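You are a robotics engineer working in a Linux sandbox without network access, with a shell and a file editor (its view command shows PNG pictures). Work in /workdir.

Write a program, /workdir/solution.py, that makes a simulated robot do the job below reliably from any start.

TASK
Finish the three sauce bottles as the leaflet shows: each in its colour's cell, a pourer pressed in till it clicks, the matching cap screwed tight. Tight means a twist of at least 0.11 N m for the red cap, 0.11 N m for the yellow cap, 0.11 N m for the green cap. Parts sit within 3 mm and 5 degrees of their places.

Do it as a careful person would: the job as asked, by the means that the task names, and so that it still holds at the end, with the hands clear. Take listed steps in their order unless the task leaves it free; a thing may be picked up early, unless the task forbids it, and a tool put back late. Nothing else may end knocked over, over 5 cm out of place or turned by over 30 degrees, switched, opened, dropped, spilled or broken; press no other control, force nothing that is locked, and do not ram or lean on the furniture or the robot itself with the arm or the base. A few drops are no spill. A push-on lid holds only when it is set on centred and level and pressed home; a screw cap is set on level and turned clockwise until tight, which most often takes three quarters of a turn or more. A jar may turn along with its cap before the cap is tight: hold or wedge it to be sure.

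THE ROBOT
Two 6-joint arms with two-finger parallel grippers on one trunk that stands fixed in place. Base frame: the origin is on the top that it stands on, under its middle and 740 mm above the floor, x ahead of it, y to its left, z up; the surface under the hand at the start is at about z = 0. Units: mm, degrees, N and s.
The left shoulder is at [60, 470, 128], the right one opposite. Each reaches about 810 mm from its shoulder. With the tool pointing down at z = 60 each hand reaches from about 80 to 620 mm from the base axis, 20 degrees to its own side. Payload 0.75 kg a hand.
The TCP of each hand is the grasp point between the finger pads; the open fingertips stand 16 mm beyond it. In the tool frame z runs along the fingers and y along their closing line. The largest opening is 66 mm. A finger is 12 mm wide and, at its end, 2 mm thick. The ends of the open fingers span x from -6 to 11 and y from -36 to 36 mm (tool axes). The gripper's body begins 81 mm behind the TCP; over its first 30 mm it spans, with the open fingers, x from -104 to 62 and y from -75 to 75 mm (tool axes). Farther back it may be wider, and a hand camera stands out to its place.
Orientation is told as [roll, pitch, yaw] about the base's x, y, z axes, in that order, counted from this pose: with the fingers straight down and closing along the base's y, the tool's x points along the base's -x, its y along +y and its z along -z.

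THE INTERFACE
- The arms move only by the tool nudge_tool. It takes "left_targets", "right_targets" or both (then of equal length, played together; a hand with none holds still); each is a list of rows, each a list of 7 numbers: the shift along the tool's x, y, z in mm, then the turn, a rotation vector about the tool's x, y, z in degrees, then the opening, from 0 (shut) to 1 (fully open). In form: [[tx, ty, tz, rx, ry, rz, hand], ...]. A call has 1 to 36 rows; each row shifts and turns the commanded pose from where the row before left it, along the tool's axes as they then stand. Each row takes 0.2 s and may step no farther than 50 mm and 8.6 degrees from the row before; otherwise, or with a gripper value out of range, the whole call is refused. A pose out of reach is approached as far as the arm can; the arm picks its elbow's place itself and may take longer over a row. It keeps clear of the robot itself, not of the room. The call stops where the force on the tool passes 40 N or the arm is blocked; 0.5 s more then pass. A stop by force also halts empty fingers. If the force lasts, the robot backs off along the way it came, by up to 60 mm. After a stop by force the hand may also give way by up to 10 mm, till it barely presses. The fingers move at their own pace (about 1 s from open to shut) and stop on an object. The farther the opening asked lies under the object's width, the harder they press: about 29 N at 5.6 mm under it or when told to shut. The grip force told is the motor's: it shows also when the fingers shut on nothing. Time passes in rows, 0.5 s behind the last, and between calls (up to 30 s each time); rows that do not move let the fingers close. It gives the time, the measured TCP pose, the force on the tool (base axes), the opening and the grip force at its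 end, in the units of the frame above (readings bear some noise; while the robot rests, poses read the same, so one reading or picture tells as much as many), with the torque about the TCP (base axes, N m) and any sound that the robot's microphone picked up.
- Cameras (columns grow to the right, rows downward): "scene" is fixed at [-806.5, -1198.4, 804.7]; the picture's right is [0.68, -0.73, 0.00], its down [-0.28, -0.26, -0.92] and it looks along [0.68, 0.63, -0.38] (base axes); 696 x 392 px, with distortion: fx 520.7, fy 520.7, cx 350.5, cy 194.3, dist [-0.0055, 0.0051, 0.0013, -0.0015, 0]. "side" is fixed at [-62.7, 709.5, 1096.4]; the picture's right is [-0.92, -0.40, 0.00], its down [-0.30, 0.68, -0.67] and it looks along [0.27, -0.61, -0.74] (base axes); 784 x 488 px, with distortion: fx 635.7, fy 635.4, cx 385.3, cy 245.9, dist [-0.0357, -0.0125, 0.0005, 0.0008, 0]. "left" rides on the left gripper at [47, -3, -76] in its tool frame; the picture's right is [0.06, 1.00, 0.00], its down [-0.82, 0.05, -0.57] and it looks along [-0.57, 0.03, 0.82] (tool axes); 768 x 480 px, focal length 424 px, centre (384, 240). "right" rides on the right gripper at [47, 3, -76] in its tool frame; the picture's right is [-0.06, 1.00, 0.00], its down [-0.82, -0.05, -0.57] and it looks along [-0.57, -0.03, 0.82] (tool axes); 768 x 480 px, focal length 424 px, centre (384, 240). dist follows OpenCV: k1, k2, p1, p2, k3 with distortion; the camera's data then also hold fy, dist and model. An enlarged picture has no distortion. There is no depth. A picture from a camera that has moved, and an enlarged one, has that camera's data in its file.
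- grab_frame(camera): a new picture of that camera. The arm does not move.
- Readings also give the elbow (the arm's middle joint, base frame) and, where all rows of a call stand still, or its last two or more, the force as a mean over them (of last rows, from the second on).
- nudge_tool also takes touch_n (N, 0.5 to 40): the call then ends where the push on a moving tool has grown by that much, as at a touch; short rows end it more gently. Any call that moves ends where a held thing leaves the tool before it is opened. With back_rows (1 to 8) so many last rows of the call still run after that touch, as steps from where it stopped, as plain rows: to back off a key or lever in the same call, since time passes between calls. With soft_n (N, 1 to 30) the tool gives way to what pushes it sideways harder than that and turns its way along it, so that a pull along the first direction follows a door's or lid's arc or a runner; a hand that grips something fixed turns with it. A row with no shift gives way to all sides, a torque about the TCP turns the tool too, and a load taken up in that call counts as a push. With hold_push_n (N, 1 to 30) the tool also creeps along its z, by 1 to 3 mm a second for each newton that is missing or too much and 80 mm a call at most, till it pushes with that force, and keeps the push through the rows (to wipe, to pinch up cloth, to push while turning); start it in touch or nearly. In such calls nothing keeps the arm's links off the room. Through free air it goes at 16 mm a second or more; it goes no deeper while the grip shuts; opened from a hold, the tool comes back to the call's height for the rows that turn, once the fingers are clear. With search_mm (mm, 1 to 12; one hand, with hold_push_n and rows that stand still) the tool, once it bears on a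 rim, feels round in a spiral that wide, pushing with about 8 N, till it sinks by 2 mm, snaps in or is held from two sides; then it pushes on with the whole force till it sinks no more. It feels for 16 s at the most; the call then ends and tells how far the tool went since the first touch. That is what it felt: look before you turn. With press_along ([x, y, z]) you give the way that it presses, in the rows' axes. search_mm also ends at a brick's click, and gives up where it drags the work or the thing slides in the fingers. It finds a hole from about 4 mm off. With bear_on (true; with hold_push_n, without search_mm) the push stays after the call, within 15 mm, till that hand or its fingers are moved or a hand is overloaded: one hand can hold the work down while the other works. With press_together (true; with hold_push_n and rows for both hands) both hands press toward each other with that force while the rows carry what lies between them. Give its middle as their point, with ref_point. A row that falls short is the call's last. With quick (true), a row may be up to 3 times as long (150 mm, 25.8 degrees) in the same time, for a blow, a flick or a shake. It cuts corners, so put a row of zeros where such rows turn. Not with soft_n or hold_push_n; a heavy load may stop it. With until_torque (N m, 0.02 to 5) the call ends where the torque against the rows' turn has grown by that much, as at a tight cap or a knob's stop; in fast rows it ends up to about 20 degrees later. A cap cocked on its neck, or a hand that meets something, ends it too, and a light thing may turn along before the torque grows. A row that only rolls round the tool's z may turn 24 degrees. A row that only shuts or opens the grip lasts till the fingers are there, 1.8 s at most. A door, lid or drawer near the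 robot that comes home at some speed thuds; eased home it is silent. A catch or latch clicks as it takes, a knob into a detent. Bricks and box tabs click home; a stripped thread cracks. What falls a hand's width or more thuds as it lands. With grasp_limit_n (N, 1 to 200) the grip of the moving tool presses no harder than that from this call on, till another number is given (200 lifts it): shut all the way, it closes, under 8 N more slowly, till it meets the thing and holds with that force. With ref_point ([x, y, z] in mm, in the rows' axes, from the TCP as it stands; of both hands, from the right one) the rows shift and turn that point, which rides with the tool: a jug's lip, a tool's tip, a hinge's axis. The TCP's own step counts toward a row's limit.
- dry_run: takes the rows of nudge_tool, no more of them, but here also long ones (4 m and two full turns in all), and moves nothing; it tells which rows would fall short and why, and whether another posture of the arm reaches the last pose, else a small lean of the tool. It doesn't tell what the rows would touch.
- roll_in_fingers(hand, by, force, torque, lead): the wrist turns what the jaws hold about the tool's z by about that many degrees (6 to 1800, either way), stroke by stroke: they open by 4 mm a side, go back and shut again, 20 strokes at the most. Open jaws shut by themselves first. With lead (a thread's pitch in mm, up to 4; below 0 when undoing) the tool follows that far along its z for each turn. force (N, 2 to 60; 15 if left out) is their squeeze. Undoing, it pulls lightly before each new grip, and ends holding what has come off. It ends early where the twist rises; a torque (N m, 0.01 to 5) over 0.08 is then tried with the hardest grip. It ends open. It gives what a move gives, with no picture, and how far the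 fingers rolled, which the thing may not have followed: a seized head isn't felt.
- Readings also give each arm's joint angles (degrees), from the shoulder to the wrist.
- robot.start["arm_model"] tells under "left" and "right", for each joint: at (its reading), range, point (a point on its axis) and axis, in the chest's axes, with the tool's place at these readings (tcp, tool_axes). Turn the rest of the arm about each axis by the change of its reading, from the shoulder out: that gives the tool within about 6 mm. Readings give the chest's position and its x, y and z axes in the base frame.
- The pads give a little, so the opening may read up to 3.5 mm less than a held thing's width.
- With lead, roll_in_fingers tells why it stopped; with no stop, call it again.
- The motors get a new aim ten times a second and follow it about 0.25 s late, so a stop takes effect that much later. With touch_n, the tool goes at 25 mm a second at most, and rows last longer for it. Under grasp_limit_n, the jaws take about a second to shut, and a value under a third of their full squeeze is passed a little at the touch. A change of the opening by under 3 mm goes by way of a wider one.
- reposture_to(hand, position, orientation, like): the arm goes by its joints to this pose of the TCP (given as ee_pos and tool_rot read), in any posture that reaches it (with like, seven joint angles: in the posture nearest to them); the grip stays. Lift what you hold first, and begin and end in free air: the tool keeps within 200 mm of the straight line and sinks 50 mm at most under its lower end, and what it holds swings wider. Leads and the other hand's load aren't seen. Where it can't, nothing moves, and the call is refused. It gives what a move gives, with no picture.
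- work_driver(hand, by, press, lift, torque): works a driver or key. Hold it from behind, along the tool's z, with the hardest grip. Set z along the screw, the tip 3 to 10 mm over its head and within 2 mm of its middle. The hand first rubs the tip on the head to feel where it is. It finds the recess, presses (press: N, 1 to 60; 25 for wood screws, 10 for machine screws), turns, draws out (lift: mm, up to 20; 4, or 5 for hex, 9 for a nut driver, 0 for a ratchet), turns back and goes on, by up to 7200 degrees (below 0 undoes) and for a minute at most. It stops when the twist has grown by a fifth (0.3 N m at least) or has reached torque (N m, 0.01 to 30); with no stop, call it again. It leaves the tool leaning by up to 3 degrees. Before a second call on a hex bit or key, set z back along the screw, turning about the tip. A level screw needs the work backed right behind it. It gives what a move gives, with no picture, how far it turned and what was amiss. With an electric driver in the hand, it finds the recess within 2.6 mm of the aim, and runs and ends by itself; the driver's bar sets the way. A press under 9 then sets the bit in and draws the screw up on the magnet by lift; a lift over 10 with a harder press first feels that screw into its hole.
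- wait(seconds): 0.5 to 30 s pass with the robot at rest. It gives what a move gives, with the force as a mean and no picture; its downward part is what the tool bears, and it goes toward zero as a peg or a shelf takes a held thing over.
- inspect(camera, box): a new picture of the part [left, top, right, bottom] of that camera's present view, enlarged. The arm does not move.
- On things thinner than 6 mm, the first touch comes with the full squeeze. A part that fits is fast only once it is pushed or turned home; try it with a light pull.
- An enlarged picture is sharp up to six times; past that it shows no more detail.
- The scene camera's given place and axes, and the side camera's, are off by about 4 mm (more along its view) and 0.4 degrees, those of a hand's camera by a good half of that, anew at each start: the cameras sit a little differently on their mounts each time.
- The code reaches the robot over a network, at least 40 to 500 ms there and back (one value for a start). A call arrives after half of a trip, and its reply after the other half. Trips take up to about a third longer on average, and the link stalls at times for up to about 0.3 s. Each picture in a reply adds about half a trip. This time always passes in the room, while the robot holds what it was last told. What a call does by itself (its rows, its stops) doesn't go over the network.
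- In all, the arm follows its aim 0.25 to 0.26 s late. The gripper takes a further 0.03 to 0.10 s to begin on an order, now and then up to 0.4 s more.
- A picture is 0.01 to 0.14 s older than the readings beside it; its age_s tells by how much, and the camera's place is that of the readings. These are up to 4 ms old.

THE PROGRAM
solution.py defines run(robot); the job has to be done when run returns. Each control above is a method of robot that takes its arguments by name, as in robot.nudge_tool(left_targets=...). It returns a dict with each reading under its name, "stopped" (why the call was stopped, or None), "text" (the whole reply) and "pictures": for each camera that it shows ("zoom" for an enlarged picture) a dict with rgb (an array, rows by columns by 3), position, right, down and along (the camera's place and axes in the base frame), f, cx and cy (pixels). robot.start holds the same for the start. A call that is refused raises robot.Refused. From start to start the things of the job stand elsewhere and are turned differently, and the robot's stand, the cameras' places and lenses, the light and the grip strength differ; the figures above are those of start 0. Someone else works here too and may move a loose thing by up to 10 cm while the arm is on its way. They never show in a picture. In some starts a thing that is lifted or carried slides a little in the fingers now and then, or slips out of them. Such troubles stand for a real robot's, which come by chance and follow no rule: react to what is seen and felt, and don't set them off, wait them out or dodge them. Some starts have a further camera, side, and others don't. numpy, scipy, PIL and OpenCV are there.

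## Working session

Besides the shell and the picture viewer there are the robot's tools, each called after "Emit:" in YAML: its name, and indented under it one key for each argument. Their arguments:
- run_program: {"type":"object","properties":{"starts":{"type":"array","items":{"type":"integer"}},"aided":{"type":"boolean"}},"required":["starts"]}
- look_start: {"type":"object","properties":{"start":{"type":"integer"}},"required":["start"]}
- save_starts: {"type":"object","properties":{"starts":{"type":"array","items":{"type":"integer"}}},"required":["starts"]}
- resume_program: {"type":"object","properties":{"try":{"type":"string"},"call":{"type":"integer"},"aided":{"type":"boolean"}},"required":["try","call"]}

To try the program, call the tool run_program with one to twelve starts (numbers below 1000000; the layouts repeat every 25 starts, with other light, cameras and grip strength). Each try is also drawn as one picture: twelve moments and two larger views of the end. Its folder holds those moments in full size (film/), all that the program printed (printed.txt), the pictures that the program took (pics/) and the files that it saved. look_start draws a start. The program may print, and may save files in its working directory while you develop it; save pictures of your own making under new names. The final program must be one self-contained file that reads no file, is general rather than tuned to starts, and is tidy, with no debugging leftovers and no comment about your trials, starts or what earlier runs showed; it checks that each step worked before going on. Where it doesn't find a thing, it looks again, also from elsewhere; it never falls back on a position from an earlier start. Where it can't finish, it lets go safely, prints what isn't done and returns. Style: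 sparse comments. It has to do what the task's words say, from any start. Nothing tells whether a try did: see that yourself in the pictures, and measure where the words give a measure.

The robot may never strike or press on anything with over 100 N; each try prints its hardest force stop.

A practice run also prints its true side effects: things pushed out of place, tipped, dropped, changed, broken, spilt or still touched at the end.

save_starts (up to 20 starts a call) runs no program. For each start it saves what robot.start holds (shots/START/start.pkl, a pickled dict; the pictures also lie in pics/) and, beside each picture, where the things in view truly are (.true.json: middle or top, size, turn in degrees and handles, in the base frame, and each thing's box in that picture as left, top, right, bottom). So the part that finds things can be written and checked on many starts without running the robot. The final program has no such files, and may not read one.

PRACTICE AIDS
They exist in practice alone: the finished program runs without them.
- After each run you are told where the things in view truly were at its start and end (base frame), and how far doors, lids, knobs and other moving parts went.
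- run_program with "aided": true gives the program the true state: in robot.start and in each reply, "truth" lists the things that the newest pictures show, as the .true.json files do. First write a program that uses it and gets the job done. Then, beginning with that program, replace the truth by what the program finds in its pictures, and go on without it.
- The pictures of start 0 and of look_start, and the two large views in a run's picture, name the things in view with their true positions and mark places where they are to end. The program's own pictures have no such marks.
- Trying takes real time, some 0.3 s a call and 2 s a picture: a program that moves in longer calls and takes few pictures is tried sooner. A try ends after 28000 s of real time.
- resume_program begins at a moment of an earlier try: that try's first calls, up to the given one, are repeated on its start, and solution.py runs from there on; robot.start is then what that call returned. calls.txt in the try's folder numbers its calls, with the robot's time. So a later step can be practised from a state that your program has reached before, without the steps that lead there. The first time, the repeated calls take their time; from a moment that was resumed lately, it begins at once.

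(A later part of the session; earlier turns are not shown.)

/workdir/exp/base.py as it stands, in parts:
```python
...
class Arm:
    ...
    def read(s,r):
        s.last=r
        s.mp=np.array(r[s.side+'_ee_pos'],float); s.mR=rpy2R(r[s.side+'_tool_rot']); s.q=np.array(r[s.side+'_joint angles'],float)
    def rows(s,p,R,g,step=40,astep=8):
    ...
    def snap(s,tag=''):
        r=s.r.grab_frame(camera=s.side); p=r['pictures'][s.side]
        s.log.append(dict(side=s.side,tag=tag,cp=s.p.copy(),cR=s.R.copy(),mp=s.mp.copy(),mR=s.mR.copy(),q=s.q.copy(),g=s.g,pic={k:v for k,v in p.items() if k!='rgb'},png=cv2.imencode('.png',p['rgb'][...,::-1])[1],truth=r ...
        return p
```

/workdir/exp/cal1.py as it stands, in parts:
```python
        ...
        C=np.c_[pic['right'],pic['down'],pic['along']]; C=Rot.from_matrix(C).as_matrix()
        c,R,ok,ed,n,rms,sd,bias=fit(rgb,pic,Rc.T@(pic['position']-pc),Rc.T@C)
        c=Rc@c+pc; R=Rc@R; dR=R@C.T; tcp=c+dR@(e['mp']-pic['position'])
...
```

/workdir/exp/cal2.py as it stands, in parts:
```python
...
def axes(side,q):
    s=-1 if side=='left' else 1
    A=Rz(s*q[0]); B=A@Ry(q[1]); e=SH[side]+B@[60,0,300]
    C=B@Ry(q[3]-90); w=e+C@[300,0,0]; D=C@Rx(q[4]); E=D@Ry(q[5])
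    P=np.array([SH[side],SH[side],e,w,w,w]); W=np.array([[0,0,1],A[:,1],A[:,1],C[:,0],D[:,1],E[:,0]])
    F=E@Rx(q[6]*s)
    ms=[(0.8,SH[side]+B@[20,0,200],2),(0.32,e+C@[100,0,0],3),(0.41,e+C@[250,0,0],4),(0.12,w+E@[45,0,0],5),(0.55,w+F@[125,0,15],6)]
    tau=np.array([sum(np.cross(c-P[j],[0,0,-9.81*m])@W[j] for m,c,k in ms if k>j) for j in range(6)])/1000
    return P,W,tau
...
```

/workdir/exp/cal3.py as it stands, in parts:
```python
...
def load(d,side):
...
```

```bash
cd /workdir/exp; sed -i 's/C@Rx(q\[4\])/C@Rx(s*q[4])/' base.py cal2.py; export OMP_NUM_THREADS=1; python3 cal3.py | head -28
```

```text
off
21 l chi 2.70 [0.9 1.3 0.5 0.3 0.2 0.1] [ 0.7 -0.3  0.  -2.8 -0.6 -1.7]
21 r chi 7.41 [3.3 2.8 0.7 0.3 0.4 0.2] [ 1.5  0.1 -0.3 -3.2 -0.4 -0.7]
3 l chi 6.75 [3.3 3.3 0.8 0.3 0.2 0.2] [ 0.6  0.7 -1.1  0.3  2.3 -1.7]
3 r chi 2.09 [1.4 1.1 0.8 0.1 0.2 0. ] [ 1.   0.8 -1.  -3.3  1.7 -3.9]
11 l chi 2.86 [1.2 1.3 0.4 0.2 0.2 0.1] [-0.8  0.3  0.1  1.6 -1.1 -0.2]
11 r chi 3.41 [2.1 1.3 0.5 0.2 0.1 0.1] [ 0.4  0.9 -1.  -0.5  0.5 -0.7]
off+tool
21 l chi 0.68 [0.3 0.3 0.4 0.1 0.1 0. ] [ 0.7 -0.4 -0.  -2.7 -0.6 -1.9 -1.   0.8  1.9  0.4 -0.2 -0.2]
21 r chi 0.85 [0.3 0.5 0.7 0.1 0.1 0. ] [ 1.4  0.6 -0.8 -3.3  0.3  0.9  4.8  2.8 -4.9 -0.   0.3  0.3]
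3 l chi 0.50 [0.3 0.2 0.2 0.  0.1 0. ] [ 0.2  0.  -0.3  0.6  1.6 -1.1 -5.5  0.   4.1  0.2  0.2 -1.3]
3 r chi 0.95 [0.5 0.4 0.5 0.1 0.1 0.1] [ 1.1  0.2 -0.8 -3.3  1.4 -1.7 -2.2 -0.7  4.8  0.1  0.3 -2.7]
11 l chi 0.66 [0.3 0.4 0.2 0.1 0.1 0. ] [-0.9  0.2  0.2  1.6 -1.2 -1.2 -1.3  1.1  2.  -0.2 -0.1  2. ]
11 r chi 0.47 [0.1 0.3 0.2 0.  0.  0. ] [ 0.5  0.3 -0.5 -0.6  0.1 -0.  -2.4  0.7  4.4 -0.1  0.1 -0.1]
off+tool+tau
21 l chi 0.66 [0.4 0.3 0.3 0.1 0.1 0. ] [ 0.7 -0.9  0.8 -2.7 -0.7 -1.7 -1.2  0.8  2.3  0.4 -0.1 -0.4  0.  -0.1  0.3 -0.1  1.3]
21 r chi 0.80 [0.4 0.5 0.7 0.1 0.1 0. ] [ 1.4  0.8 -1.5 -3.3  0.3  1.1  4.8  2.6 -5.6 -0.1  0.4  0.1 -0.   0.2 -0.2 -0.5 -0.9]
3 l chi 0.46 [0.3 0.2 0.2 0.  0.1 0. ] [ 0.2  0.3 -1.3  0.6  1.7 -1.2 -5.5  0.   4.2  0.2  0.1 -1.3 -0.   0.2 -0.1  0.   0.3]
3 r chi 0.91 [0.6 0.5 0.5 0.1 0.1 0. ] [ 1.   1.  -1.8 -3.3  1.6 -2.3 -2.  -0.9  4.4  0.   0.2 -2.2 -0.1  0.1 -0.3 -0.   0.4]
11 l chi 0.61 [0.3 0.3 0.3 0.1 0.1 0. ] [-0.9  0.2  0.9  1.6 -1.3 -0.8 -1.3  1.1  1.4 -0.2 -0.1  1.6 -0.  -0.2 -0.1 -0.2  0.4]
11 r chi 0.44 [0.2 0.2 0.2 0.  0.1 0. ] [ 0.4  0.6 -0.6 -0.6  0.1 -0.1 -2.3  0.7  3.4 -0.1  0.1 -0.  -0.   0.  -0.3 -0.2  0.2]
off+tool+base
21 l chi 0.42 [0.2 0.2 0.2 0.  0.  0. ] [ 0.6  0.1 -0.2 -2.7 -0.6 -1.2 -1.4  0.8  1.9  0.4 -0.1 -0.8 -3.5  2.  -0.1 -0.3  0.   0.3]
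21 r chi 0.48 [0.3 0.2 0.4 0.  0.1 0. ] [ 0.7  0.4 -0.6 -3.1  0.2  0.4  4.6  2.7 -4.4 -0.1  0.4  1.  -2.4  2.1  0.7 -0.3 -0.3  0.3]
3 l chi 0.33 [0.2 0.2 0.2 0.  0.1 0. ] [-0.4 -0.2 -0.2  0.7  1.6 -1.3 -5.3  0.1  3.8  0.1  0.1 -1.1  7.   1.6 -0.   0.1  0.3 -0.2]
3 r chi 0.36 [0.2 0.2 0.2 0.  0.  0. ] [ 0.5 -0.3 -0.7 -3.4  1.6 -1.9 -1.2 -0.8  4.   0.1  0.1 -2.6 -0.9  6.2  0.3 -0.3  0.6  0.2]
11 l chi 0.39 [0.2 0.3 0.2 0.  0.1 0. ] [-0.3  0.2  0.3  1.5 -1.3 -0.8 -1.4  1.   2.6 -0.1 -0.   1.4 -3.3 -1.   0.6  0.1 -0.4 -0.1]
11 r chi 0.40 [0.1 0.2 0.2 0.  0.  0. ] [ 0.1  0.2 -0.4 -0.6  0.1 -0.  -2.3  0.7  4.7 -0.1  0.  -0.  -1.6  1.7  1.  -0.1 -0.   0.1]
```

```bash
cd /workdir/exp; ls -l --time-style=full-iso runs/004_start*/{solution.py,log.pkl,film.png,pics/000_left.png} | cut -c30-; cat > lag.py <<'E'
from cal3 import *
D=pickle.load(open('D.pkl','rb'))
for k in [(21,'left'),(3,'right')]:
    E=D[k]; sg=np.array([-1,1,1,-1,1,-1]) if k[1]=='left' else np.ones(6)
    for a,b in zip(E[:-1],E[1:]):
        dq=(b['q']-a['q'])[[0,1,3,4,5,6]]*sg
        print(dq.round().astype(int),b['lag'].round(2),b['ax'][2][1:5].round(1))
E
python3 lag.py
```

```text
8850 1970-01-01 00:00:00.000000000 +0000 runs/004_start11/film.png
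3114 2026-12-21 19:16:20.429107137 +0000 runs/004_start11/log.pkl
1392 1970-01-01 00:00:00.000000000 +0000 runs/004_start11/pics/000_left.png
3356 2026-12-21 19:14:08.577281969 +0000 runs/004_start11/solution.py
2074 1970-01-01 00:00:00.000000000 +0000 runs/004_start21/film.png
6675 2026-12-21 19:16:18.637107078 +0000 runs/004_start21/log.pkl
2697 1970-01-01 00:00:00.000000000 +0000 runs/004_start21/pics/000_left.png
3356 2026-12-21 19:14:08.470219997 +0000 runs/004_start21/solution.py
1270 1970-01-01 00:00:00.000000000 +0000 runs/004_start3/film.png
0871 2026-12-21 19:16:09.533106779 +0000 runs/004_start3/log.pkl
5945 1970-01-01 00:00:00.000000000 +0000 runs/004_start3/pics/000_left.png
3356 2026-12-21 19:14:08.677015693 +0000 runs/004_start3/solution.py
[ -3  -2  20   2 -32  -6] [-0.19  0.73 -0.44  0.05  0.18 -0.23] [ 7.2  3.5 -0.1  0.2]
[  2 -17  25   6 -12 124] [ 0.31 -1.13  0.12 -0.25 -0.22  0.51] [ 5.8  3.6 -0.   0.3]
[ -4 -27  18  -2   2 -64] [ 0.1  -0.46  0.01 -0.24  0.39  0.12] [ 3.2  3.7 -0.1  0.4]
[ 10  52 -57  -8  20 106] [ 0.07  0.47  0.12  0.19 -0.1   0.  ] [7.6 3.3 0.1 0.1]
[ -19  -32   40   17  -15 -133] [ 0.06 -0.9  -0.05 -0.25  0.46 -0.03] [ 5.1  3.5 -0.2  0.3]
[13 -5  3 -3 -8 92] [ 0.17 -0.66 -0.35  0.02  0.24  0.22] [ 4.7  3.6 -0.1  0.3]
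[  6  -8   9 -10  -6  -7] [ 0.24 -0.77  0.16 -0.16 -0.11 -0.37] [4.  3.7 0.  0.4]
[  -8   34  -34    2   16 -132] [ 0.08  0.67 -0.18 -0.16  0.07 -0.02] [ 6.9  3.5 -0.1  0.2]
[-15 -14  22  16 -15 -10] [-0.09 -1.37  0.22  0.02 -0.05 -0.09] [ 5.7  3.5 -0.3  0.2]
[ 15  -1   2 -22  -4  52] [ 0.21  0.44 -0.57 -0.24  0.41  0.25] [ 5.7  3.6 -0.   0.3]
[  4   8 -10  -6   5 -54] [ 0.18  0.8  -0.42 -0.03  0.13 -0.25] [6.4 3.5 0.  0.2]
[ -2 -16  13   5  -1  55] [-0.   -1.    0.2  -0.17 -0.03  0.48] [ 5.   3.6 -0.   0.4]
[ 12  10 -13  -7   6 131] [ 0.08  0.9  -0.55  0.09  0.25 -0.04] [5.9 3.5 0.2 0.2]
[  -7   17  -30   -2   24 -128] [-0.11  0.51 -0.05 -0.21 -0.13  0.07] [7.2 3.4 0.1 0.2]
[ -7  -5   5   8  -4 -61] [-0.04 -1.63  0.34 -0.09  0.29 -0.1 ] [ 6.8  3.4 -0.   0.2]
[ 20  -7   8  -7   2 175] [-0.07 -1.23 -0.29  0.25  0.2  -0.18] [6.2 3.3 0.2 0.1]
[ -19   17  -19   13   10 -105] [ 0.   -0.09  1.25 -0.1  -0.89 -0.06] [ 7.5  3.3 -0.   0.1]
[  0 -13  13  -9  -8 -25] [-0.06 -1.79  0.84 -0.16 -0.68 -0.33] [6.6 3.4 0.  0.2]
[-12   2   1  23  -9 -63] [-0.01  0.88 -0.6   0.02  0.15 -0.19] [ 6.7  3.4 -0.3  0.2]
[ 20  -8  19 -15 -15 195] [-0.03 -0.27 -0.17  0.06 -0.1  -0.08] [6.2 3.6 0.1 0.3]
[-5 -7  8  6 -2 11] [-0.29 -1.34  0.5   0.3  -0.27 -0.19] [5.6 3.6 0.  0.3]
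[ 17   2  -7 -22   7  21] [-0.08  0.9  -0.34  0.09  0.05 -0.08] [5.7 3.5 0.3 0.2]
[ 14   9  10   1 -40  28] [-0.13  0.31 -0.31  0.36 -0.5  -0.29] [5.4 3.6 0.1 0.3]
[ 3  0 -2  2  0 21] [ 0.07  0.5  -0.63  0.38 -0.17  0.15] [5.4 3.6 0.  0.3]
[ 12  10 -22 -16  28 -11] [-0.1   0.38 -0.54  0.36  0.26 -0.72] [6.  3.3 0.2 0.1]
[  1  -3  13  -4 -20  27] [-0.09 -1.63  0.26  0.5  -0.38 -0.12] [5.9 3.5 0.3 0.2]
[  2   0  -2   0  11 -14] [-0.08 -1.75 -0.18  0.29 -0.   -0.52] [5.8 3.4 0.3 0.1]
[-28 -32  36  28 -20 -67] [-0.4  -0.58  0.04  0.58 -0.07 -0.76] [ 3.   3.7 -0.1  0.4]
[ 17  36 -40 -21  28  -8] [ 0.1   0.2   0.19  0.01 -0.23 -0.24] [6.2 3.4 0.2 0.1]
[ -2 -14  11   7  -8  40] [-0.43 -1.4   0.39  0.37 -0.2   0.14] [5.  3.4 0.1 0.2]
[  -6  -18   22  -11  -17 -123] [-0.31 -0.73  0.01  0.32 -0.17 -0.18] [3.4 3.6 0.1 0.3]
[ 10  21 -26   6  18 144] [-0.05  0.59 -0.63  0.44 -0.16  0.03] [5.2 3.4 0.2 0.2]
[ -10   19   -9   -3   -1 -168] [-0.15  0.23  0.1  -0.13 -0.68 -0.16] [6.8 3.4 0.1 0.1]
[  5   4 -22  -4  19  59] [-0.24  0.52 -0.63  0.35  0.21  0.09] [7.  3.2 0.2 0.1]
[ 0  6  6  5 -9 -4] [-0.21  0.75 -0.52  0.45  0.03 -0.4 ] [7.5 3.3 0.1 0.1]
[ -5 -15  16  12  -7  74] [-0.52 -1.24 -0.13  0.48 -0.01 -0.17] [6.4 3.4 0.  0.1]
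[ -14    4    1   11   -8 -153] [-0.16  0.28 -0.2   0.26  0.2  -0.04] [ 6.7  3.4 -0.2  0.1]
[  8 -32  25 -14  -2  80] [-0.11 -1.13  0.44  0.1  -0.01  0.06] [ 3.9  3.6 -0.   0.3]
[ 12   7  11 -14 -23 131] [-0.05  0.4   0.15  0.15 -0.39 -0.01] [4.5 3.5 0.2 0.3]
[ -9 -13  15  21  -4 -81] [-0.25 -0.7   0.    0.39  0.33 -0.05] [ 3.3  3.6 -0.   0.4]
[ -2  39 -55   4  37  20] [-0.29  0.44 -0.18  0.26 -0.09  0.13] [ 6.8  3.4 -0.1  0.1]
[ -23  -35   34   10  -11 -120] [-0.09 -0.91  0.28 -0.02  0.15 -0.12] [ 3.6  3.5 -0.3  0.2]
[ 32  11  -6 -22  -7 146] [-0.09  0.59 -0.72  0.2   0.37  0.04] [4.8 3.6 0.1 0.3]
[  0  10 -16  -2  16   4] [-0.15  0.58 -0.6   0.1   0.14  0.05] [5.6 3.4 0.1 0.1]
```

```bash
mkdir -p /workdir/src; cd /workdir/src; cat > a_geom.py <<'E'
"""Finishes three sauce bottles: bottles into the caddy, pourers pressed in, caps screwed tight."""
import itertools

import cv2
import numpy as np
from scipy import ndimage
from scipy.spatial.transform import Rotation

RAD = np.pi / 180
UP = np.array([0., 0., 1.])
DOWN = np.diag([-1., 1., -1.])
WOOD, RED, YELLOW, GREEN, PALE, DARK, BLUE, HIDDEN = range(8)
COLOURS = {RED: 'red', YELLOW: 'yellow', GREEN: 'green'}


# ---------------------------------------------------------------- geometry

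def norm(v):
    return float(np.linalg.norm(v))


def unit(v):
    v = np.asarray(v, float)
    return v / max(norm(v), 1e-9)


def skew(v):
    return np.array([[0, -v[2], v[1]], [v[2], 0, -v[0]], [-v[1], v[0], 0.]])


def cross(a, b):
    return skew(a) @ b


def turn(v):
    """Rotation matrix of a rotation vector in degrees."""
    return cv2.Rodrigues(np.asarray(v, float) * RAD)[0]


def turn_of(R):
    return Rotation.from_matrix(R).as_rotvec(degrees=True)


def rx(a):
    return turn([a, 0, 0])


def ry(a):
    return turn([0, a, 0])


def rz(a):
    return turn([0, 0, a])


def wrap(a, period=360):
    return (a + period / 2) % period - period / 2


def heading(v):
    return float(np.degrees(np.arctan2(v[1], v[0])))


def angle(a, b):
    return float(np.degrees(np.arccos(np.clip(unit(a) @ unit(b), -1, 1))))


def swing(a, b):
    """The smallest rotation that takes direction a to direction b."""
    axis = cross(unit(a), unit(b))
    if norm(axis) < 1e-9:
        axis = cross(a, [.6, .8, 0.01])
    return turn(unit(axis) * angle(a, b))


def pose(p=(0, 0, 0), R=None):
    T = np.eye(4)
    T[:3, 3] = p
    if R is not None:
        T[:3, :3] = R
    return T


def inv(T):
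    return pose(-T[:3, :3].T @ T[:3, 3], T[:3, :3].T)


def apply(T, points):
    return np.asarray(points, float) @ T[:3, :3].T + T[:3, 3]


def shifted(T, d):
    return pose(T[:3, 3] + d, T[:3, :3])


def about(point, R):
    return pose(point - R @ point, R)


def moved(T, x):
    """T shifted by x[:3] and turned by x[3:] about its own origin, both in base axes."""
    return pose(T[:3, 3] + x[:3], turn(x[3:6]) @ T[:3, :3])


def gap(A, B):
    """The x for which moved(A, x) is B."""
    return np.r_[B[:3, 3] - A[:3, 3], turn_of(B[:3, :3] @ A[:3, :3].T)]


def carry(origin, point):
    """Maps a small motion about origin to the same motion about point."""
    M = np.eye(6)
    M[:3, 3:] = -skew(point - origin) * RAD
    return M


def ring(radius, z, n=32):
    a = np.arange(n) * 2 * np.pi / n
    return np.c_[radius * np.cos(a), radius * np.sin(a), np.full(n, float(z))]


def grid(xs, ys, zs):
    return np.array(list(itertools.product(xs, ys, zs)), float)


E
cat > b_view.py <<'E'
# ---------------------------------------------------------------- pictures

def classify(rgb):
    """Gives each pixel a colour class from its chromaticity."""
    smooth = cv2.GaussianBlur(rgb, (0, 0), .8) + 1
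    r, g, b = smooth.transpose(2, 0, 1)
    u, v = np.log((r + 3) / (g + 3)), np.log((g + 10) / (b + 10))
    top = smooth.max(2)
    labels = np.full(u.shape, WOOD, np.uint8)
    labels[u + v < .58] = PALE
    labels[(u > .68) & (u > v + .2)] = RED
    labels[(v > .8) & (u > .03) & (v > u + .35)] = YELLOW
    labels[(u < .03) & (v - u > .35) & (v > .2)] = GREEN
    labels[(u < 0) & (v < -.1)] = BLUE
    labels[(top < 62) & (labels != GREEN) & (labels != RED) | (top < 25)] = DARK
    return labels


def sample(image, xy, nearest=False):
    xy = np.clip(xy, -9999, 9999).astype(np.float32)
    if nearest:
        return cv2.remap(image, xy, None, cv2.INTER_NEAREST, borderValue=HIDDEN)
    return cv2.remap(image, xy, None, cv2.INTER_LINEAR, borderMode=cv2.BORDER_REPLICATE)


class View:
    """One picture of a hand camera, with the readings that place it."""

    def __init__(self, picture, arm):
        self.arm, self.q, self.opening = arm, arm.q.copy(), arm.opening
        self.rgb = picture['rgb']
        self.labels = classify(self.rgb.astype(np.float32))
        self.f = picture['f']
        self.centre = np.array([picture['cx'], picture['cy']]) - .5
        axes = np.c_[picture['right'], picture['down'], picture['along']]
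        self.told = pose(picture['position'], Rotation.from_matrix(axes).as_matrix())
        self.joints = arm.joint_axes(self.q)
        self.place()

    def place(self):
        self.T = self.arm.corrected(self.told @ inv(self.arm.mount), self.joints) @ self.arm.mount

    def project(self, points, T=None):
        T = self.T if T is None else T
        d = (points - T[:3, 3]) @ T[:3, :3]
        return d[..., :2] / np.maximum(d[..., 2:], 1.) * self.f + self.centre

    def rays(self, xy):
        xy = np.atleast_2d(xy)
        return np.c_[(xy - self.centre) / self.f, np.ones(len(xy))] @ self.T[:3, :3].T

    def on_level(self, xy, z):
        d = self.rays(xy)
        return self.T[:3, 3] + d * ((z - self.T[2, 3]) / np.minimum(d[:, 2], -1e-3))[:, None]

    def labels_at(self, points, T=None):
        return sample(self.labels, self.project(points, T)[None], True)[0]

    def slopes(self, points, normals, origin, T=None):
        """How far points move along picture normals for a small motion about origin."""
        T = self.T if T is None else T
        d = (points - T[:3, 3]) @ T[:3, :3]
        g = np.c_[normals, -(normals * d[:, :2]).sum(1) / d[:, 2]] * (self.f / d[:, 2:]) @ T[:3, :3].T
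        return np.c_[g, np.cross(points - origin, g) * RAD]

    def edges(self, xy, normals, inside, outside, reach):
        """Finds along each normal where an inside class gives way to an outside one (bit masks)."""
        steps = np.arange(-reach - 4, reach + 5.)
        bits = 1 << sample(self.labels, xy[:, None] + normals[:, None] * steps[:, None], True).astype(int)
        a, b = (bits & inside[:, None] > 0) * 1., (bits & outside[:, None] > 0) * 1.
        n = 2 * reach + 1
        score = sum(a[:, k:k + n] + b[:, k + 6:k + 6 + n] for k in range(3))
        score += .1 * (a[:, 3:3 + n] - a[:, 5:5 + n]) - .2 * abs(steps[4:-4]) / reach
        coarse = steps[4 + score.argmax(1)]
        fine = np.arange(-3, 3.01, .25)
        line = sample(self.rgb, xy[:, None] + normals[:, None] * (coarse[:, None] + fine)[..., None]).astype(float)
        first, last = line[:, :3].mean(1), line[:, -3:].mean(1)
        step = first - last
        share = ((line - last[:, None]) * step[:, None]).sum(2) / ((step ** 2).sum(1)[:, None] + 1)
        return score.max(1) > 4.5, coarse - 3.125 + np.clip(share, 0, 1).sum(1) * .25


# ---------------------------------------------------------------- the caddy

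CELL_X = {RED: -76., YELLOW: 0., GREEN: 76.}
CADDY_HALF, CADDY_TOP, MARK_Z, MARK_Y = np.array([116., 44.]), 46., 46.6, 34.5


def rectangle_edges(centre, half, counts):
    points, normals = [], []
    for k, sign in itertools.product((0, 1), (-1, 1)):
        for t in np.linspace(-1, 1, counts[1 - k] + 2)[1:-1]:
            p, n = np.array(centre, float), np.zeros(3)
            p[k] += sign * half[k]
            p[1 - k] += t * half[1 - k]
            n[k] = sign
            points.append(p)
            normals.append(n)
    return np.array(points), np.array(normals)


def caddy_edges():
    parts = [(*rectangle_edges((x, y, MARK_Z), (18, 5.5), (9, 3)), colour)
             for colour, x in CELL_X.items() for y in (-MARK_Y, MARK_Y)]
    parts.append((*rectangle_edges((0, 0, CADDY_TOP), CADDY_HALF, (24, 12)), PALE))
    return (np.concatenate([p[0] for p in parts]), np.concatenate([p[1] for p in parts]),
            np.concatenate([np.full(len(p[0]), p[2]) for p in parts]))


EDGE_AT, EDGE_OUT, EDGE_CLASS = caddy_edges()
CADDY_SPOTS = EDGE_AT - 3 * EDGE_OUT


def fit_caddy(view, camera, reaches):
    """Refines the camera's pose in the caddy's frame on the edges of the marks and of the top."""
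    mark = EDGE_CLASS != PALE
    start, bias, origin = camera, np.zeros(2), np.array([0, 0, CADDY_TOP])
    weak = np.diag(1 / np.array([40., 40, 40, 10, 10, 10, .3, .4]) ** 2)
    for reach in reaches:
        xy = view.project(EDGE_AT, camera)
        along = view.project(EDGE_AT + np.cross(UP, EDGE_OUT) * .5, camera) - xy
        normals = np.c_[along[:, 1], -along[:, 0]] / (np.linalg.norm(along, axis=1)[:, None] + 1e-9)
        normals *= np.sign(((view.project(EDGE_AT + EDGE_OUT * .5, camera) - xy) * normals).sum(1))[:, None]
        ok, off = view.edges(xy, normals, 1 << EDGE_CLASS, np.where(mark, 1 << PALE, 1 << WOOD), reach)
        ok &= mark | (((camera[:3, 3] - EDGE_AT) * EDGE_OUT).sum(1) < 0)
        if (ok & mark).sum() < 12:
            return None
        A = np.c_[view.slopes(EDGE_AT, normals, origin, camera), mark, ~mark][ok]
        drift = np.r_[gap(pose(origin), inv(camera @ inv(start)) @ pose(origin)), bias]
        y = off[ok] - A[:, 6:] @ bias
        x = np.zeros(8)
        for _ in range(6):
            w = 1 / (1 + ((y - A @ x) / (.2 * reach)) ** 2) / .7 ** 2
            H = A.T @ (A * w[:, None])
            x = np.linalg.solve(H + weak, A.T @ (w * y) - weak @ drift)
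        camera = inv(moved(pose(origin), x) @ pose(-origin)) @ camera
        bias = bias + x[6:]
    info = H[:6, :6] - H[:6, 6:] @ np.linalg.solve(H[6:, 6:] + weak[6:, 6:], H[6:, :6])
    good = abs(y - A @ x) < 1
    return dict(camera=camera, info=info, count=int(good.sum()), share=float(good.mean()),
                marks=int((good & mark[ok]).sum()))


def spot_caddy(view):
    """Looks for the caddy anywhere in a picture; gives its pose on the table and the fit, or None."""
    blobs = []
    for colour in COLOURS:
        n, _, stats, centres = cv2.connectedComponentsWithStats((view.labels == colour).astype(np.uint8))
        for k in range(1, n):
            p = view.on_level(centres[k], MARK_Z)[0]
            d = p - view.T[:3, 3]
            area = stats[k, 4] * (d @ view.T[:3, 2]) ** 3 / view.f ** 2 / abs(d[2])
            if 150 < area < 750 and norm(d) < 600:
                blobs.append((colour, p))
    guesses = []
    for (c1, p1), (c2, p2) in itertools.combinations(blobs, 2):
        for y1, y2 in itertools.product((-MARK_Y, MARK_Y), repeat=2):
            a, b = np.array([CELL_X[c1], y1, MARK_Z]), np.array([CELL_X[c2], y2, MARK_Z])
            scale = norm(p2 - p1) / max(norm(b - a), 1)
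            if not .8 < scale < 1.25:
                continue
            R = rz(heading(p2 - p1) - heading(b - a))
            camera = inv(pose(p1 - R @ a, R)) @ view.T
            camera[:3, 3] = a + (camera[:3, 3] - a) / scale
            hits = view.labels_at(CADDY_SPOTS, camera) == EDGE_CLASS
            guesses.append((hits[EDGE_CLASS != PALE].sum() + .3 * hits[EDGE_CLASS == PALE].sum(), camera))
    best = None
    for _, camera in sorted(guesses, key=lambda g: -g[0])[:4]:
        fit = fit_caddy(view, camera, (16, 12, 8, 4, 2, 2))
        if fit and fit['marks'] >= 60 and fit['share'] > .8 and (not best or fit['count'] > best[1]['count']):
            T = view.T @ inv(fit['camera'])
            if angle(T[:3, 2], UP) < 12 and abs(fit['camera'][2, 3] - view.T[2, 3]) < 35:
                best = pose([T[0, 3], T[1, 3], 0], rz(heading(T[:3, 0]))), fit
    return best


E
cat > c_arm.py <<'E'
# ---------------------------------------------------------------- the arms

UPPER, FOREARM, WRIST = np.array([60., 0, 300]), 300., 199.7
FLANGE = np.array([[0, 0, 1.], [0, 1, 0], [-1, 0, 0]])
# Spread of an arm's errors: joint zeros, tool offset, base offset, sag of shoulder, elbow and wrist.
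ERROR_SPREAD = np.array([1, 1, 1, 3, 2, 2, 4, 3, 4, .5, .5, 2, 3, 3, 2, .3, .3, .3, .4, .4, .5])


class Arm:
    """Kinematics of one arm, the errors of its readings, and what it was last told."""

    def __init__(self, side, start):
        self.side, self.sign = side, -1 if side == 'left' else 1
        model = start['arm_model'][side]
        self.shoulder = np.array(model['point'][1], float) + np.round(start['chest position'])
        self.signs = np.array([self.sign, 1, 1, self.sign, 1, self.sign])
        self.limits = np.sort(np.delete(model['range'], 2, 0) * self.signs[:, None], axis=1)
        self.errors = np.zeros(len(ERROR_SPREAD))
        self.fingers = np.eye(4)
        self.read(start)
        self.command, self.grip = self.told.copy(), 1.
        picture = start['pictures'][side]
        axes = Rotation.from_matrix(np.c_[picture['right'], picture['down'], picture['along']]).as_matrix()
        self.mount = inv(self.told) @ pose(picture['position'], axes)

    def read(self, reply):
        R = Rotation.from_euler('xyz', reply[self.side + '_tool_rot'], degrees=True).as_matrix() @ DOWN
        self.told = pose(reply[self.side + '_ee_pos'], R)
        self.q = np.delete(reply[self.side + '_joint angles'], 2) * self.signs
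        self.opening = reply[self.side + '_finger_gap']
        self.force = np.array(reply[self.side + '_force'], float)

    def joint_axes(self, q):
        """A point on each joint's axis, its direction, and the pose of the tool."""
        waist = rz(q[0])
        upper = waist @ ry(q[1])
        elbow = self.shoulder + upper @ UPPER
        fore = upper @ ry(q[2] - 90)
        wrist = elbow + fore[:, 0] * FOREARM
        rolled = fore @ rx(q[3])
        hand = rolled @ ry(q[4]) @ rx(q[5])
        points = np.array([self.shoulder, self.shoulder, elbow, wrist, wrist, wrist])
        axes = np.array([UP, waist[:, 1], waist[:, 1], fore[:, 0], rolled[:, 1], hand[:, 0]])
        return points, axes, pose(wrist + hand[:, 0] * WRIST, hand @ FLANGE)

    def solve(self, T, near=None, margin=4.):
        """Joint angles for a pose as the readings tell it, or None; near picks the wrist's branch."""
        d = T[:3, 3] - T[:3, 2] * WRIST - self.shoulder
        reach, upper = norm(d), norm(UPPER)
        if not 120 < reach < upper + FOREARM - margin:
            return None
        lean = np.degrees(np.arctan2(UPPER[0], UPPER[2]))
        at_shoulder = np.degrees(np.arccos((upper ** 2 + reach ** 2 - FOREARM ** 2) / (2 * upper * reach)))
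        at_elbow = np.degrees(np.arccos((upper ** 2 + FOREARM ** 2 - reach ** 2) / (2 * upper * FOREARM)))
        q = [heading(d), angle(d, UP) - at_shoulder - lean, 180 - at_elbow + lean]
        M = (rz(q[0]) @ ry(q[1] + q[2] - 90)).T @ T[:3, :3] @ FLANGE.T
        wrist = np.degrees([np.arctan2(M[1, 0], -M[2, 0]), np.arccos(np.clip(M[0, 0], -1, 1)),
                            np.arctan2(M[0, 1], M[0, 2])])
        q = np.r_[q, wrist]
        if near is not None:
            other = np.r_[q[:3], q[3] + 180, -q[4], q[5] + 180]
            q = min((near + wrap(c - near) for c in (q, other)), key=lambda c: abs(c - near).sum())
        inside = (q > self.limits[:, 0] + margin) & (q < self.limits[:, 1] - margin)
        return q if inside.all() else None

    def levers(self, joints):
        """How far gravity reaches out from shoulder, elbow and wrist, relative to a usual posture."""
        points, axes, T = joints
        arms = np.cross(T[:3, 3] - points[[1, 2, 4]], -UP)
        return (arms * axes[[1, 2, 4]]).sum(1) / [300, 300, 200] - [1.5, .9, 0]

    def corrected(self, told, joints):
        """Where the hand really is when the readings give the pose told."""
        e, (points, axes, _) = self.errors, joints
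        offsets = e[:6].copy()
        offsets[[1, 2, 4]] += e[18:] * self.levers(joints)
        T = told @ pose(e[6:9], turn(e[9:12]))
        for j in range(5, -1, -1):
            T = about(points[j], turn(axes[j] * offsets[j])) @ T
        return shifted(about(self.shoulder, turn(e[15:18])) @ T, e[12:15])

    def jacobian(self, joints, point):
        points, axes, _ = joints
        return np.c_[np.cross(axes, point - points) * RAD, axes].T

    def error_slopes(self, joints, point):
        J, T = self.jacobian(joints, point), joints[2]
        return np.c_[J, carry(T[:3, 3], point) @ np.kron(np.eye(2), T[:3, :3]), carry(self.shoulder, point),
                     J[:, [1, 2, 4]] * self.levers(joints)]

    @property
    def tool(self):
        return self.corrected(self.told, self.joint_axes(self.q)) @ self.fingers

    def aim(self, T, near=None, margin=4.):
        """The reading and joint angles at which the fingers really stand at T, or None."""
        told = T @ inv(self.fingers) @ inv(pose(self.errors[6:9], turn(self.errors[9:12])))
        for last in (False, False, True):
            q = self.solve(told, near, margin if last else -8.) if last else self.rough(told, near)
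            if last or q is None:
                return None if q is None else (told, q)
            joints = self.joint_axes(q)
            told = told @ inv(self.corrected(told, joints) @ self.fingers) @ T

    def rough(self, told, near):
        d = told[:3, 3] - told[:3, 2] * WRIST - self.shoulder
        over = max(norm(d) - 604, 0)
        limits, self.limits = self.limits, self.limits + [-40, 40]
        q = self.solve(shifted(told, -unit(d) * over), near, 1.) if over < 25 else None
        self.limits = limits
        return q


class Calibration:
    """Estimates both arms' errors and the caddy's pose from all sightings of the caddy."""
    FLOOR = np.diag([.25, .25, .25, .06, .06, .06]) ** 2

    def __init__(self, arms):
        self.arms, self.sightings, self.places = arms, [], []

    @property
    def caddy(self):
        x, y, yaw = self.places[-1]
        return pose([x, y, 0], rz(yaw))

    def new_place(self, T):
        self.places.append(np.array([T[0, 3], T[1, 3], heading(T[:3, 0])]))

    def add(self, view, fit):
        info = fit['info'] @ np.linalg.inv(np.eye(6) + self.FLOOR @ fit['info'])
        self.sightings.append((view.arm, view.told, view.joints, fit['camera'], (info + info.T) / 2,
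                               len(self.places) - 1))
        for _ in range(3 if len(self.sightings) < 20 else 1):
            self.step()

    def step(self):
        n = len(ERROR_SPREAD)
        spread = np.r_[ERROR_SPREAD, ERROR_SPREAD, np.full(3 * len(self.places), 1e3)]
        H = np.diag(1 / spread ** 2)
        b = -H @ np.r_[self.arms[0].errors, self.arms[1].errors, np.zeros(3 * len(self.places))]
        top = pose([0, 0, CADDY_TOP])
        for arm, told, joints, camera, info, k in self.sightings:
            x, y, yaw = self.places[k]
            caddy = pose([x, y, 0], rz(yaw)) @ top
            seen = arm.corrected(told @ inv(arm.mount), joints) @ arm.mount @ inv(camera) @ top
            local = np.kron(np.eye(2), rz(-yaw))
            r = local @ gap(seen, caddy)
            A = np.zeros((6, len(b)))
            i = self.arms.index(arm) * n
            A[:, i:i + n] = local @ arm.error_slopes(joints, caddy[:3, 3])
            A[:, 2 * n + 3 * k:2 * n + 3 * k + 3] = -local[:, [0, 1, 5]]
            w = info / (1 + r @ info @ r / 40) if len(self.sightings) > 14 else info
            H += A.T @ w @ A
            b += A.T @ w @ r
        self.covariance = np.linalg.inv(H)
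        x = self.covariance @ b
        for i, arm in enumerate(self.arms):
            arm.errors = arm.errors + x[i * n:i * n + n]
        self.places = [p + x[2 * n + 3 * k:2 * n + 3 * k + 3] for k, p in enumerate(self.places)]


E
cat > ../exp/t1.py <<'E'
import sys,pickle,time
for f in ('a_geom','b_view','c_arm'): exec(open(f'/workdir/src/{f}.py').read())
np.set_printoptions(linewidth=200,suppress=True)
for s in (21,3,11):
    start=pickle.load(open(f'/workdir/shots/{s}/start.pkl','rb'))
    log,truth=pickle.load(open(f'/workdir/runs/004_start{s}/log.pkl','rb'))
    arms=[Arm('left',start),Arm('right',start)]; cal=Calibration(arms); t=time.time(); miss=0; er=[]
    for e in log:
        a=arms[e['side']=='right']; a.q=np.delete(e['q'],2)*a.signs; a.told=pose(e['mp'],e['mR'])
        q=a.solve(a.told,a.q,0)
        assert abs(q-a.q).max()<.6,(q,a.q)
        v=View(dict(e['pic'],rgb=cv2.imdecode(e['png'],1)[...,::-1].copy()),a)
        r=spot_caddy(v)
        if not r: miss+=1; continue
        if not cal.places: cal.new_place(r[0])
        er.append(gap(v.T@inv(r[1]['camera'])@pose([0,0,46]),cal.caddy@pose([0,0,46])))
        cal.add(v,r[1])
        T=a.tool; assert norm(gap(a.aim(T,a.q,0)[0],a.told))<.2
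    er=np.array(er)
    print(s,miss,time.time()-t,cal.places,[t['centre']+[t['yaw']] for t in truth if 'caddy' in t['name']]); print(np.linalg.norm(er[:,:3],axis=1).round(1)); print(np.linalg.norm(er[:,3:],axis=1).round(1))
    for a in arms: print(a.errors.round(1))
E
OMP_NUM_THREADS=1 python3 ../exp/t1.py
```

```text
21 0 7.5418312549591064 [array([331.00465323, -60.08953163, -88.1909617 ])] [[328.0, -57.0, 23.0, -88.0]]
[ 4.3 15.8  2.2  3.   0.9  0.2  0.3  0.5  0.2  0.3  0.4  0.5  0.3  0.1  0.3  0.5  0.2  0.4  0.3  0.1  0.3  0.4  0.3  0.4  2.9  2.5  2.1  0.2  0.6  0.3  0.3  0.2  0.6  0.5  0.1  0.7  0.3  0.3  0.4
  0.1  0.3  0.4  0.1  0.2  0.3  0.3]
[3.1 5.3 0.1 0.6 0.1 0.  0.1 0.1 0.1 0.1 0.1 0.  0.  0.  0.  0.1 0.1 0.1 0.  0.1 0.  0.1 0.1 0.1 0.3 0.6 0.3 0.  0.1 0.1 0.1 0.  0.1 0.1 0.  0.1 0.1 0.1 0.1 0.  0.  0.  0.1 0.  0.2 0. ]
[ 0.7 -0.1 -0.1 -2.7 -0.7 -1.  -1.4  0.7  2.3  0.4 -0.1 -1.   0.8 -0.2  0.1 -0.2  0.1  0.1 -0.   0.   0. ]
[ 0.7  0.4 -0.5 -3.2  0.2  0.7  4.6  2.6 -4.3 -0.2  0.4  0.7 -0.8  0.2  0.6 -0.3 -0.3  0.1 -0.  -0.1  0. ]
3 0 8.373257637023926 [array([326.51139712,  -2.09270627, -89.55143801])] [[330.0, 0.0, 23.0, -90.0]]
[ 3.4 24.8  2.6  9.6  0.1  0.9  0.3  0.4  0.2  0.1  0.2  0.2  0.4  0.3  0.3  0.2  0.2  0.4  0.3  0.3  0.1  0.1  0.1  0.4  4.   0.9  0.9  0.4  0.3  0.2  0.5  0.2  0.6  0.4  0.1  0.3  0.3  0.3  0.5
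  0.3  0.1  0.4  0.1  0.4  0.1  0.2]
[1.3 4.  0.6 0.5 0.1 0.1 0.1 0.1 0.1 0.1 0.2 0.  0.1 0.1 0.  0.  0.  0.1 0.1 0.1 0.1 0.  0.1 0.  0.2 0.1 0.2 0.1 0.1 0.1 0.1 0.  0.2 0.1 0.1 0.1 0.1 0.  0.1 0.  0.1 0.1 0.1 0.1 0.1 0. ]
[-0.2 -0.1 -0.3  0.7  1.6 -1.2 -5.3  0.   3.8  0.1  0.1 -1.2  0.5 -2.1  0.1  0.   0.2 -0.  -0.   0.   0. ]
[ 1.1 -0.2 -0.6 -3.4  1.5 -2.2 -1.2 -0.8  4.1  0.1  0.1 -2.2 -0.5  2.1 -0.1 -0.2  0.4  0.1  0.   0.1 -0.1]
11 0 8.135891675949097 [array([312.49553566,  19.37107306, -90.05710038])] [[310.0, 20.0, 23.0, -90.0]]
[ 8.3 19.5  2.7  2.3  2.3  0.4  0.4  0.2  0.3  0.3  0.4  0.1  0.3  0.3  0.5  0.2  0.2  0.2  0.   0.4  0.3  0.1  0.1  0.4  2.6  2.1  0.6  0.1  0.3  0.1  0.2  0.4  0.3  0.1  0.4  0.3  0.5  0.2  0.4
  0.3  0.1  0.6  0.3  0.2  0.4  0.3]
[5.2 3.5 0.8 0.7 0.  0.1 0.1 0.  0.1 0.2 0.1 0.1 0.1 0.1 0.1 0.1 0.2 0.1 0.  0.1 0.2 0.1 0.1 0.2 0.8 0.2 0.1 0.1 0.1 0.1 0.1 0.  0.  0.1 0.1 0.1 0.1 0.  0.1 0.1 0.1 0.1 0.  0.1 0.1 0.1]
[-0.5  0.2  0.3  1.5 -1.3  0.3 -1.4  1.   2.5 -0.1 -0.   0.3 -0.2 -1.4  0.4  0.1 -0.4 -0.  -0.  -0.  -0. ]
[ 0.1  0.2 -0.4 -0.5  0.1 -0.  -2.4  0.7  4.7 -0.1  0.  -0.   0.2  1.4  1.  -0.1 -0.   0.   0.   0.1 -0.1]
```

```bash
cd /workdir; cat > exp/h.py <<'E'
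import pickle,time
np.set_printoptions(linewidth=200,suppress=True,precision=2)
class X:
    def __init__(s,robot):
        s.r=robot; s.arms=[Arm('left',robot.start),Arm('right',robot.start)]; s.cal=Calibration(s.arms); s.log=[]; s.truth=robot.start.get('truth'); s.txt=open('out.txt','w')
    def p(s,*a): print(*a,file=s.txt,flush=True)
    def take(s,r):
        s.last=r
        for a in s.arms: a.read(r)
        if r.get('truth'): s.truth=r['truth']
        return r
    def rows(s,a,told,g,step=40,astep=8):
        d=gap(a.command,told); n=int(max(1,np.ceil(norm(d[:3])/step),np.ceil(norm(d[3:])/astep))); out=[]; C=a.command
        for i in range(n):
            N=moved(C,d/n); D=inv(C)@N; out.append([*D[:3,3].tolist(),*turn_of(D[:3,:3]).tolist(),g]); C=N
        a.command=C; a.grip=g
        return out
    def send(s,a,told,g=None,step=40,astep=8,hold=0,**kw):
        g=a.grip if g is None else g
        rows=s.rows(a,told,g,step,astep)+[[0,0,0,0,0,0,g]]*hold
        while rows:
            r=s.take(s.r.nudge_tool(**{a.side+'_targets':rows[:36]},**kw)); rows=rows[36:]
            if r['stopped']: s.p('STOP',r['stopped']); break
        return r
    def go(s,a,T,g=None,**kw):
        r=a.aim(T,a.q,1)
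        if r is None: s.p('unreachable',T[:3,3]); return None
        return s.send(a,r[0],g,**kw)
    def look(s,a,tag='',cal=True,box=None):
        r=s.r.grab_frame(camera=a.side) if box is None else s.r.inspect(camera=a.side,box=box)
        pic=r['pictures'][a.side if box is None else 'zoom']; v=View(pic,a)
        if cal and box is None:
            f=spot_caddy(v)
            if f:
                if not s.cal.places: s.cal.new_place(f[0])
                e=gap(v.T@inv(f[1]['camera'])@pose([0,0,46]),s.cal.caddy@pose([0,0,46]))
                s.p('cal',a.side,tag,e,f[1]['count']); s.cal.add(v,f[1]); v.place()
        s.log.append(dict(tag=tag,side=a.side,view=v,truth=r.get('truth'),tools=[(b.told.copy(),b.q.copy()) for b in s.arms]))
        return v
    def save(s):
        out=[]
        for e in s.log:
            v=e['view']; v.place()
            out.append(dict(tag=e['tag'],side=e['side'],T=v.T,f=v.f,centre=v.centre,opening=v.opening,png=cv2.imencode('.png',v.rgb[...,::-1])[1],truth=e['truth'],mount=v.arm.mount,
               tools=[b.corrected(t,b.joint_axes(q)) for b,(t,q) in zip(s.arms,e['tools'])]))
        pickle.dump((out,s.cal.caddy),open('log.pkl','wb'))
    def thing(s,name,k=0,truth=None):
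        tr=truth or s.r.start['truth']; cad=[t for t in tr if 'caddy' in t['name']][0]
        t=[t for t in tr if name in t['name']][k]
        return np.array(t['centre'])+(s.cal.caddy[:3,3]-cad['centre'])*[1,1,0],t
    def viewpose(s,a,c,dist,yaw,tilt=0,roll=0,u=-.33):
        az=heading(c-a.shoulder)
        R=rz(az)@ry(-tilt)@rx(roll)@rz(yaw)@DOWN
        d=R@unit([u,0,.94]); return pose(c-d*dist-R@[47,0,-76],R)
    def park(s,a): s.go(a,pose([260,-a.sign*400,280],DOWN))
    def calibrate(s):
        c=np.array([t for t in s.truth if 'caddy' in t['name']][0]['centre'])+[0,0,23]
        for a in s.arms: s.look(a,'start')
        for a in s.arms: s.park(a)
        for a in s.arms:
            for dist,yaw,tilt,roll in ((270,0,10,0),(240,70,15,10),(290,30,35,-15),(250,-70,20,-10),(300,-30,5,12),(230,0,25,0)):
                if s.go(a,s.viewpose(a,c,dist,yaw,tilt,roll),hold=2): s.look(a,'cal')
            s.park(a)
E
cat > exp/e2.py <<'E'
def run(robot):
    x=X(robot); x.calibrate(); L,R=x.arms
    for a in (L,R):
        for g in (.66,.47,.2,0,1):
            x.send(a,a.command,g,hold=3); x.look(a,'fingers',False)
    for yaw in (0,90,180):
        x.go(L,pose([300,130,200],rz(-90+yaw)@DOWN),hold=2)
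        if yaw==0: x.go(R,pose([300,-150,235],rz(90)@ry(-70)@DOWN),hold=2)
        x.look(R,'gripper',False)
    x.park(L); x.park(R)
    def close(a,c,tag,views,size):
        for dist,yaw,tilt in views:
            if x.go(a,x.viewpose(a,c,dist,yaw,tilt),hold=2):
                v=x.look(a,tag); p=v.project(c); h=size*v.f/dist/2
                x.look(a,tag+' zoom',box=[int(max(0,p[0]-h*1.6)),int(max(0,p[1]-h)),int(min(768,p[0]+h*1.6)),int(min(480,p[1]+h))])
    close(R,x.thing('pourer',1)[0],'lying pourer',[(130,0,-10),(130,70,0)],44)
    close(R,x.thing('pourer',0)[0],'pourer',[(150,0,40)],44)
    close(R,x.thing('red cap')[0],'cap',[(160,0,40)],60)
    x.park(R)
    close(L,x.thing('green sauce')[0],'lying bottle',[(230,0,0),(230,-60,0)],110)
    x.park(L)
    close(L,x.thing('yellow sauce')[0]+[0,0,30],'bottle',[(200,0,45),(190,0,0)],100)
    x.park(L)
    T=pose([330,-60,200],rz(55)@DOWN); x.go(R,T,hold=2); T=shifted(T,[0,0,-50]); x.go(R,T,hold=2)
    def show(t): 
        q=R.solve(R.command,R.q,0); q2=R.solve(R.told,R.q,0); x.p(t,'%.1f'%x.last['clock'],gap(R.command,R.told),'lag',q-q2,R.force)
    show('arrive')
    for i in range(3): x.take(robot.wait(seconds=2)); show('wait')
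    for ax in range(3):
        for d in (2,2,2,-2,-2,-2,-2,-2,-2,2,2,2):
            b=R.told; x.send(R,shifted(R.command,np.eye(3)[ax]*d),hold=1); show('%d %d %s'%(ax,d,gap(b,R.told)[:3]))
    x.go(R,pose([280,-110,200],rz(55)@DOWN),0); x.go(R,pose([280,-110,40],rz(55)@DOWN),0,hold=2); show('above')
    x.send(R,shifted(R.command,[0,0,-45]),step=3,touch_n=5); show('touch'); x.p(x.last['text'][:300],R.tool[:3,3])
    x.send(R,R.command,hold=3); show('hold'); x.p(R.tool[:3,3])
    x.send(R,shifted(R.command,[0,0,40]),hold=2); show('up'); x.p(R.tool[:3,3])
    x.save()
E
cat src/a_geom.py src/b_view.py src/c_arm.py exp/h.py exp/e2.py > solution.py
```

```text
(no output)
```

Emit:
run_program:
  starts: [0]
  aided: true

```text
start 0: the program ran to its end; ended at 171 s after 129 calls; force stops 0; side effects: none; picture: runs/005_start0/film.png
truly, at the start (base frame, mm): marble caddy middle [340.0, 35.0, 23.0], turned -179.0 degrees; red sauce bottle middle [374.0, 193.0, 66.0], turned 134.0 degrees; yellow sauce bottle middle [513.0, 222.0, 56.0], turned 130.0 degrees; green sauce bottle middle [192.0, 73.0, 21.0], turned -118.0 degrees; white pourer middle [175.0, -244.0, 12.0], turned -118.0 degrees; red cap middle [203.0, -117.0, 18.0], turned 59.0 degrees; white pourer middle [452.0, -410.0, 9.0], turned 175.0 degrees; yellow cap middle [380.0, -322.0, 28.0], turned -70.0 degrees; white pourer middle [400.0, -39.0, 12.0], turned 168.0 degrees; green cap middle [314.0, -196.0, 22.0], turned -114.0 degrees; cap board middle [340.0, -290.0, 10.0], turned -90.0 degrees; bottle board middle [322.0, 208.0, 5.0], turned -89.0 degrees; pepper sauce leaflet middle [612.0, -36.0, 133.0], turned -91.0 degrees; blue dish cloth middle [331.0, -572.0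, 19.0]
truly, at the end (base frame, mm): marble caddy middle [340.0, 35.0, 23.0], turned -179.0 degrees; red sauce bottle middle [374.0, 193.0, 66.0], turned 134.0 degrees; yellow sauce bottle middle [513.0, 222.0, 56.0], turned 130.0 degrees; green sauce bottle middle [192.0, 73.0, 21.0], turned -118.0 degrees; white pourer middle [175.0, -244.0, 12.0], turned -118.0 degrees; red cap middle [203.0, -117.0, 18.0], turned 59.0 degrees; white pourer middle [452.0, -410.0, 9.0], turned 175.0 degrees; yellow cap middle [310.0, -281.0, 28.0], turned -28.0 degrees; white pourer middle [400.0, -39.0, 12.0], turned 168.0 degrees; green cap middle [314.0, -196.0, 22.0], turned -114.0 degrees; cap board middle [340.0, -290.0, 10.0], turned -90.0 degrees; red napkin middle [351.0, 509.0, 13.0]; bottle board middle [322.0, 208.0, 5.0], turned -89.0 degrees; pepper sauce leaflet middle [612.0, -36.0, 133.0], turned -91.0 degrees
truly, parts that move: white praline box right lid wing turns from 90 (shut) to 0 (open) degrees: 0 at the start, 0 to 0 on the way, 0 at the end; white praline box lid turns from 90 (shut) to 0 (open) degrees: 0 at the start, 0 to 0 on the way, 0 at the end
```

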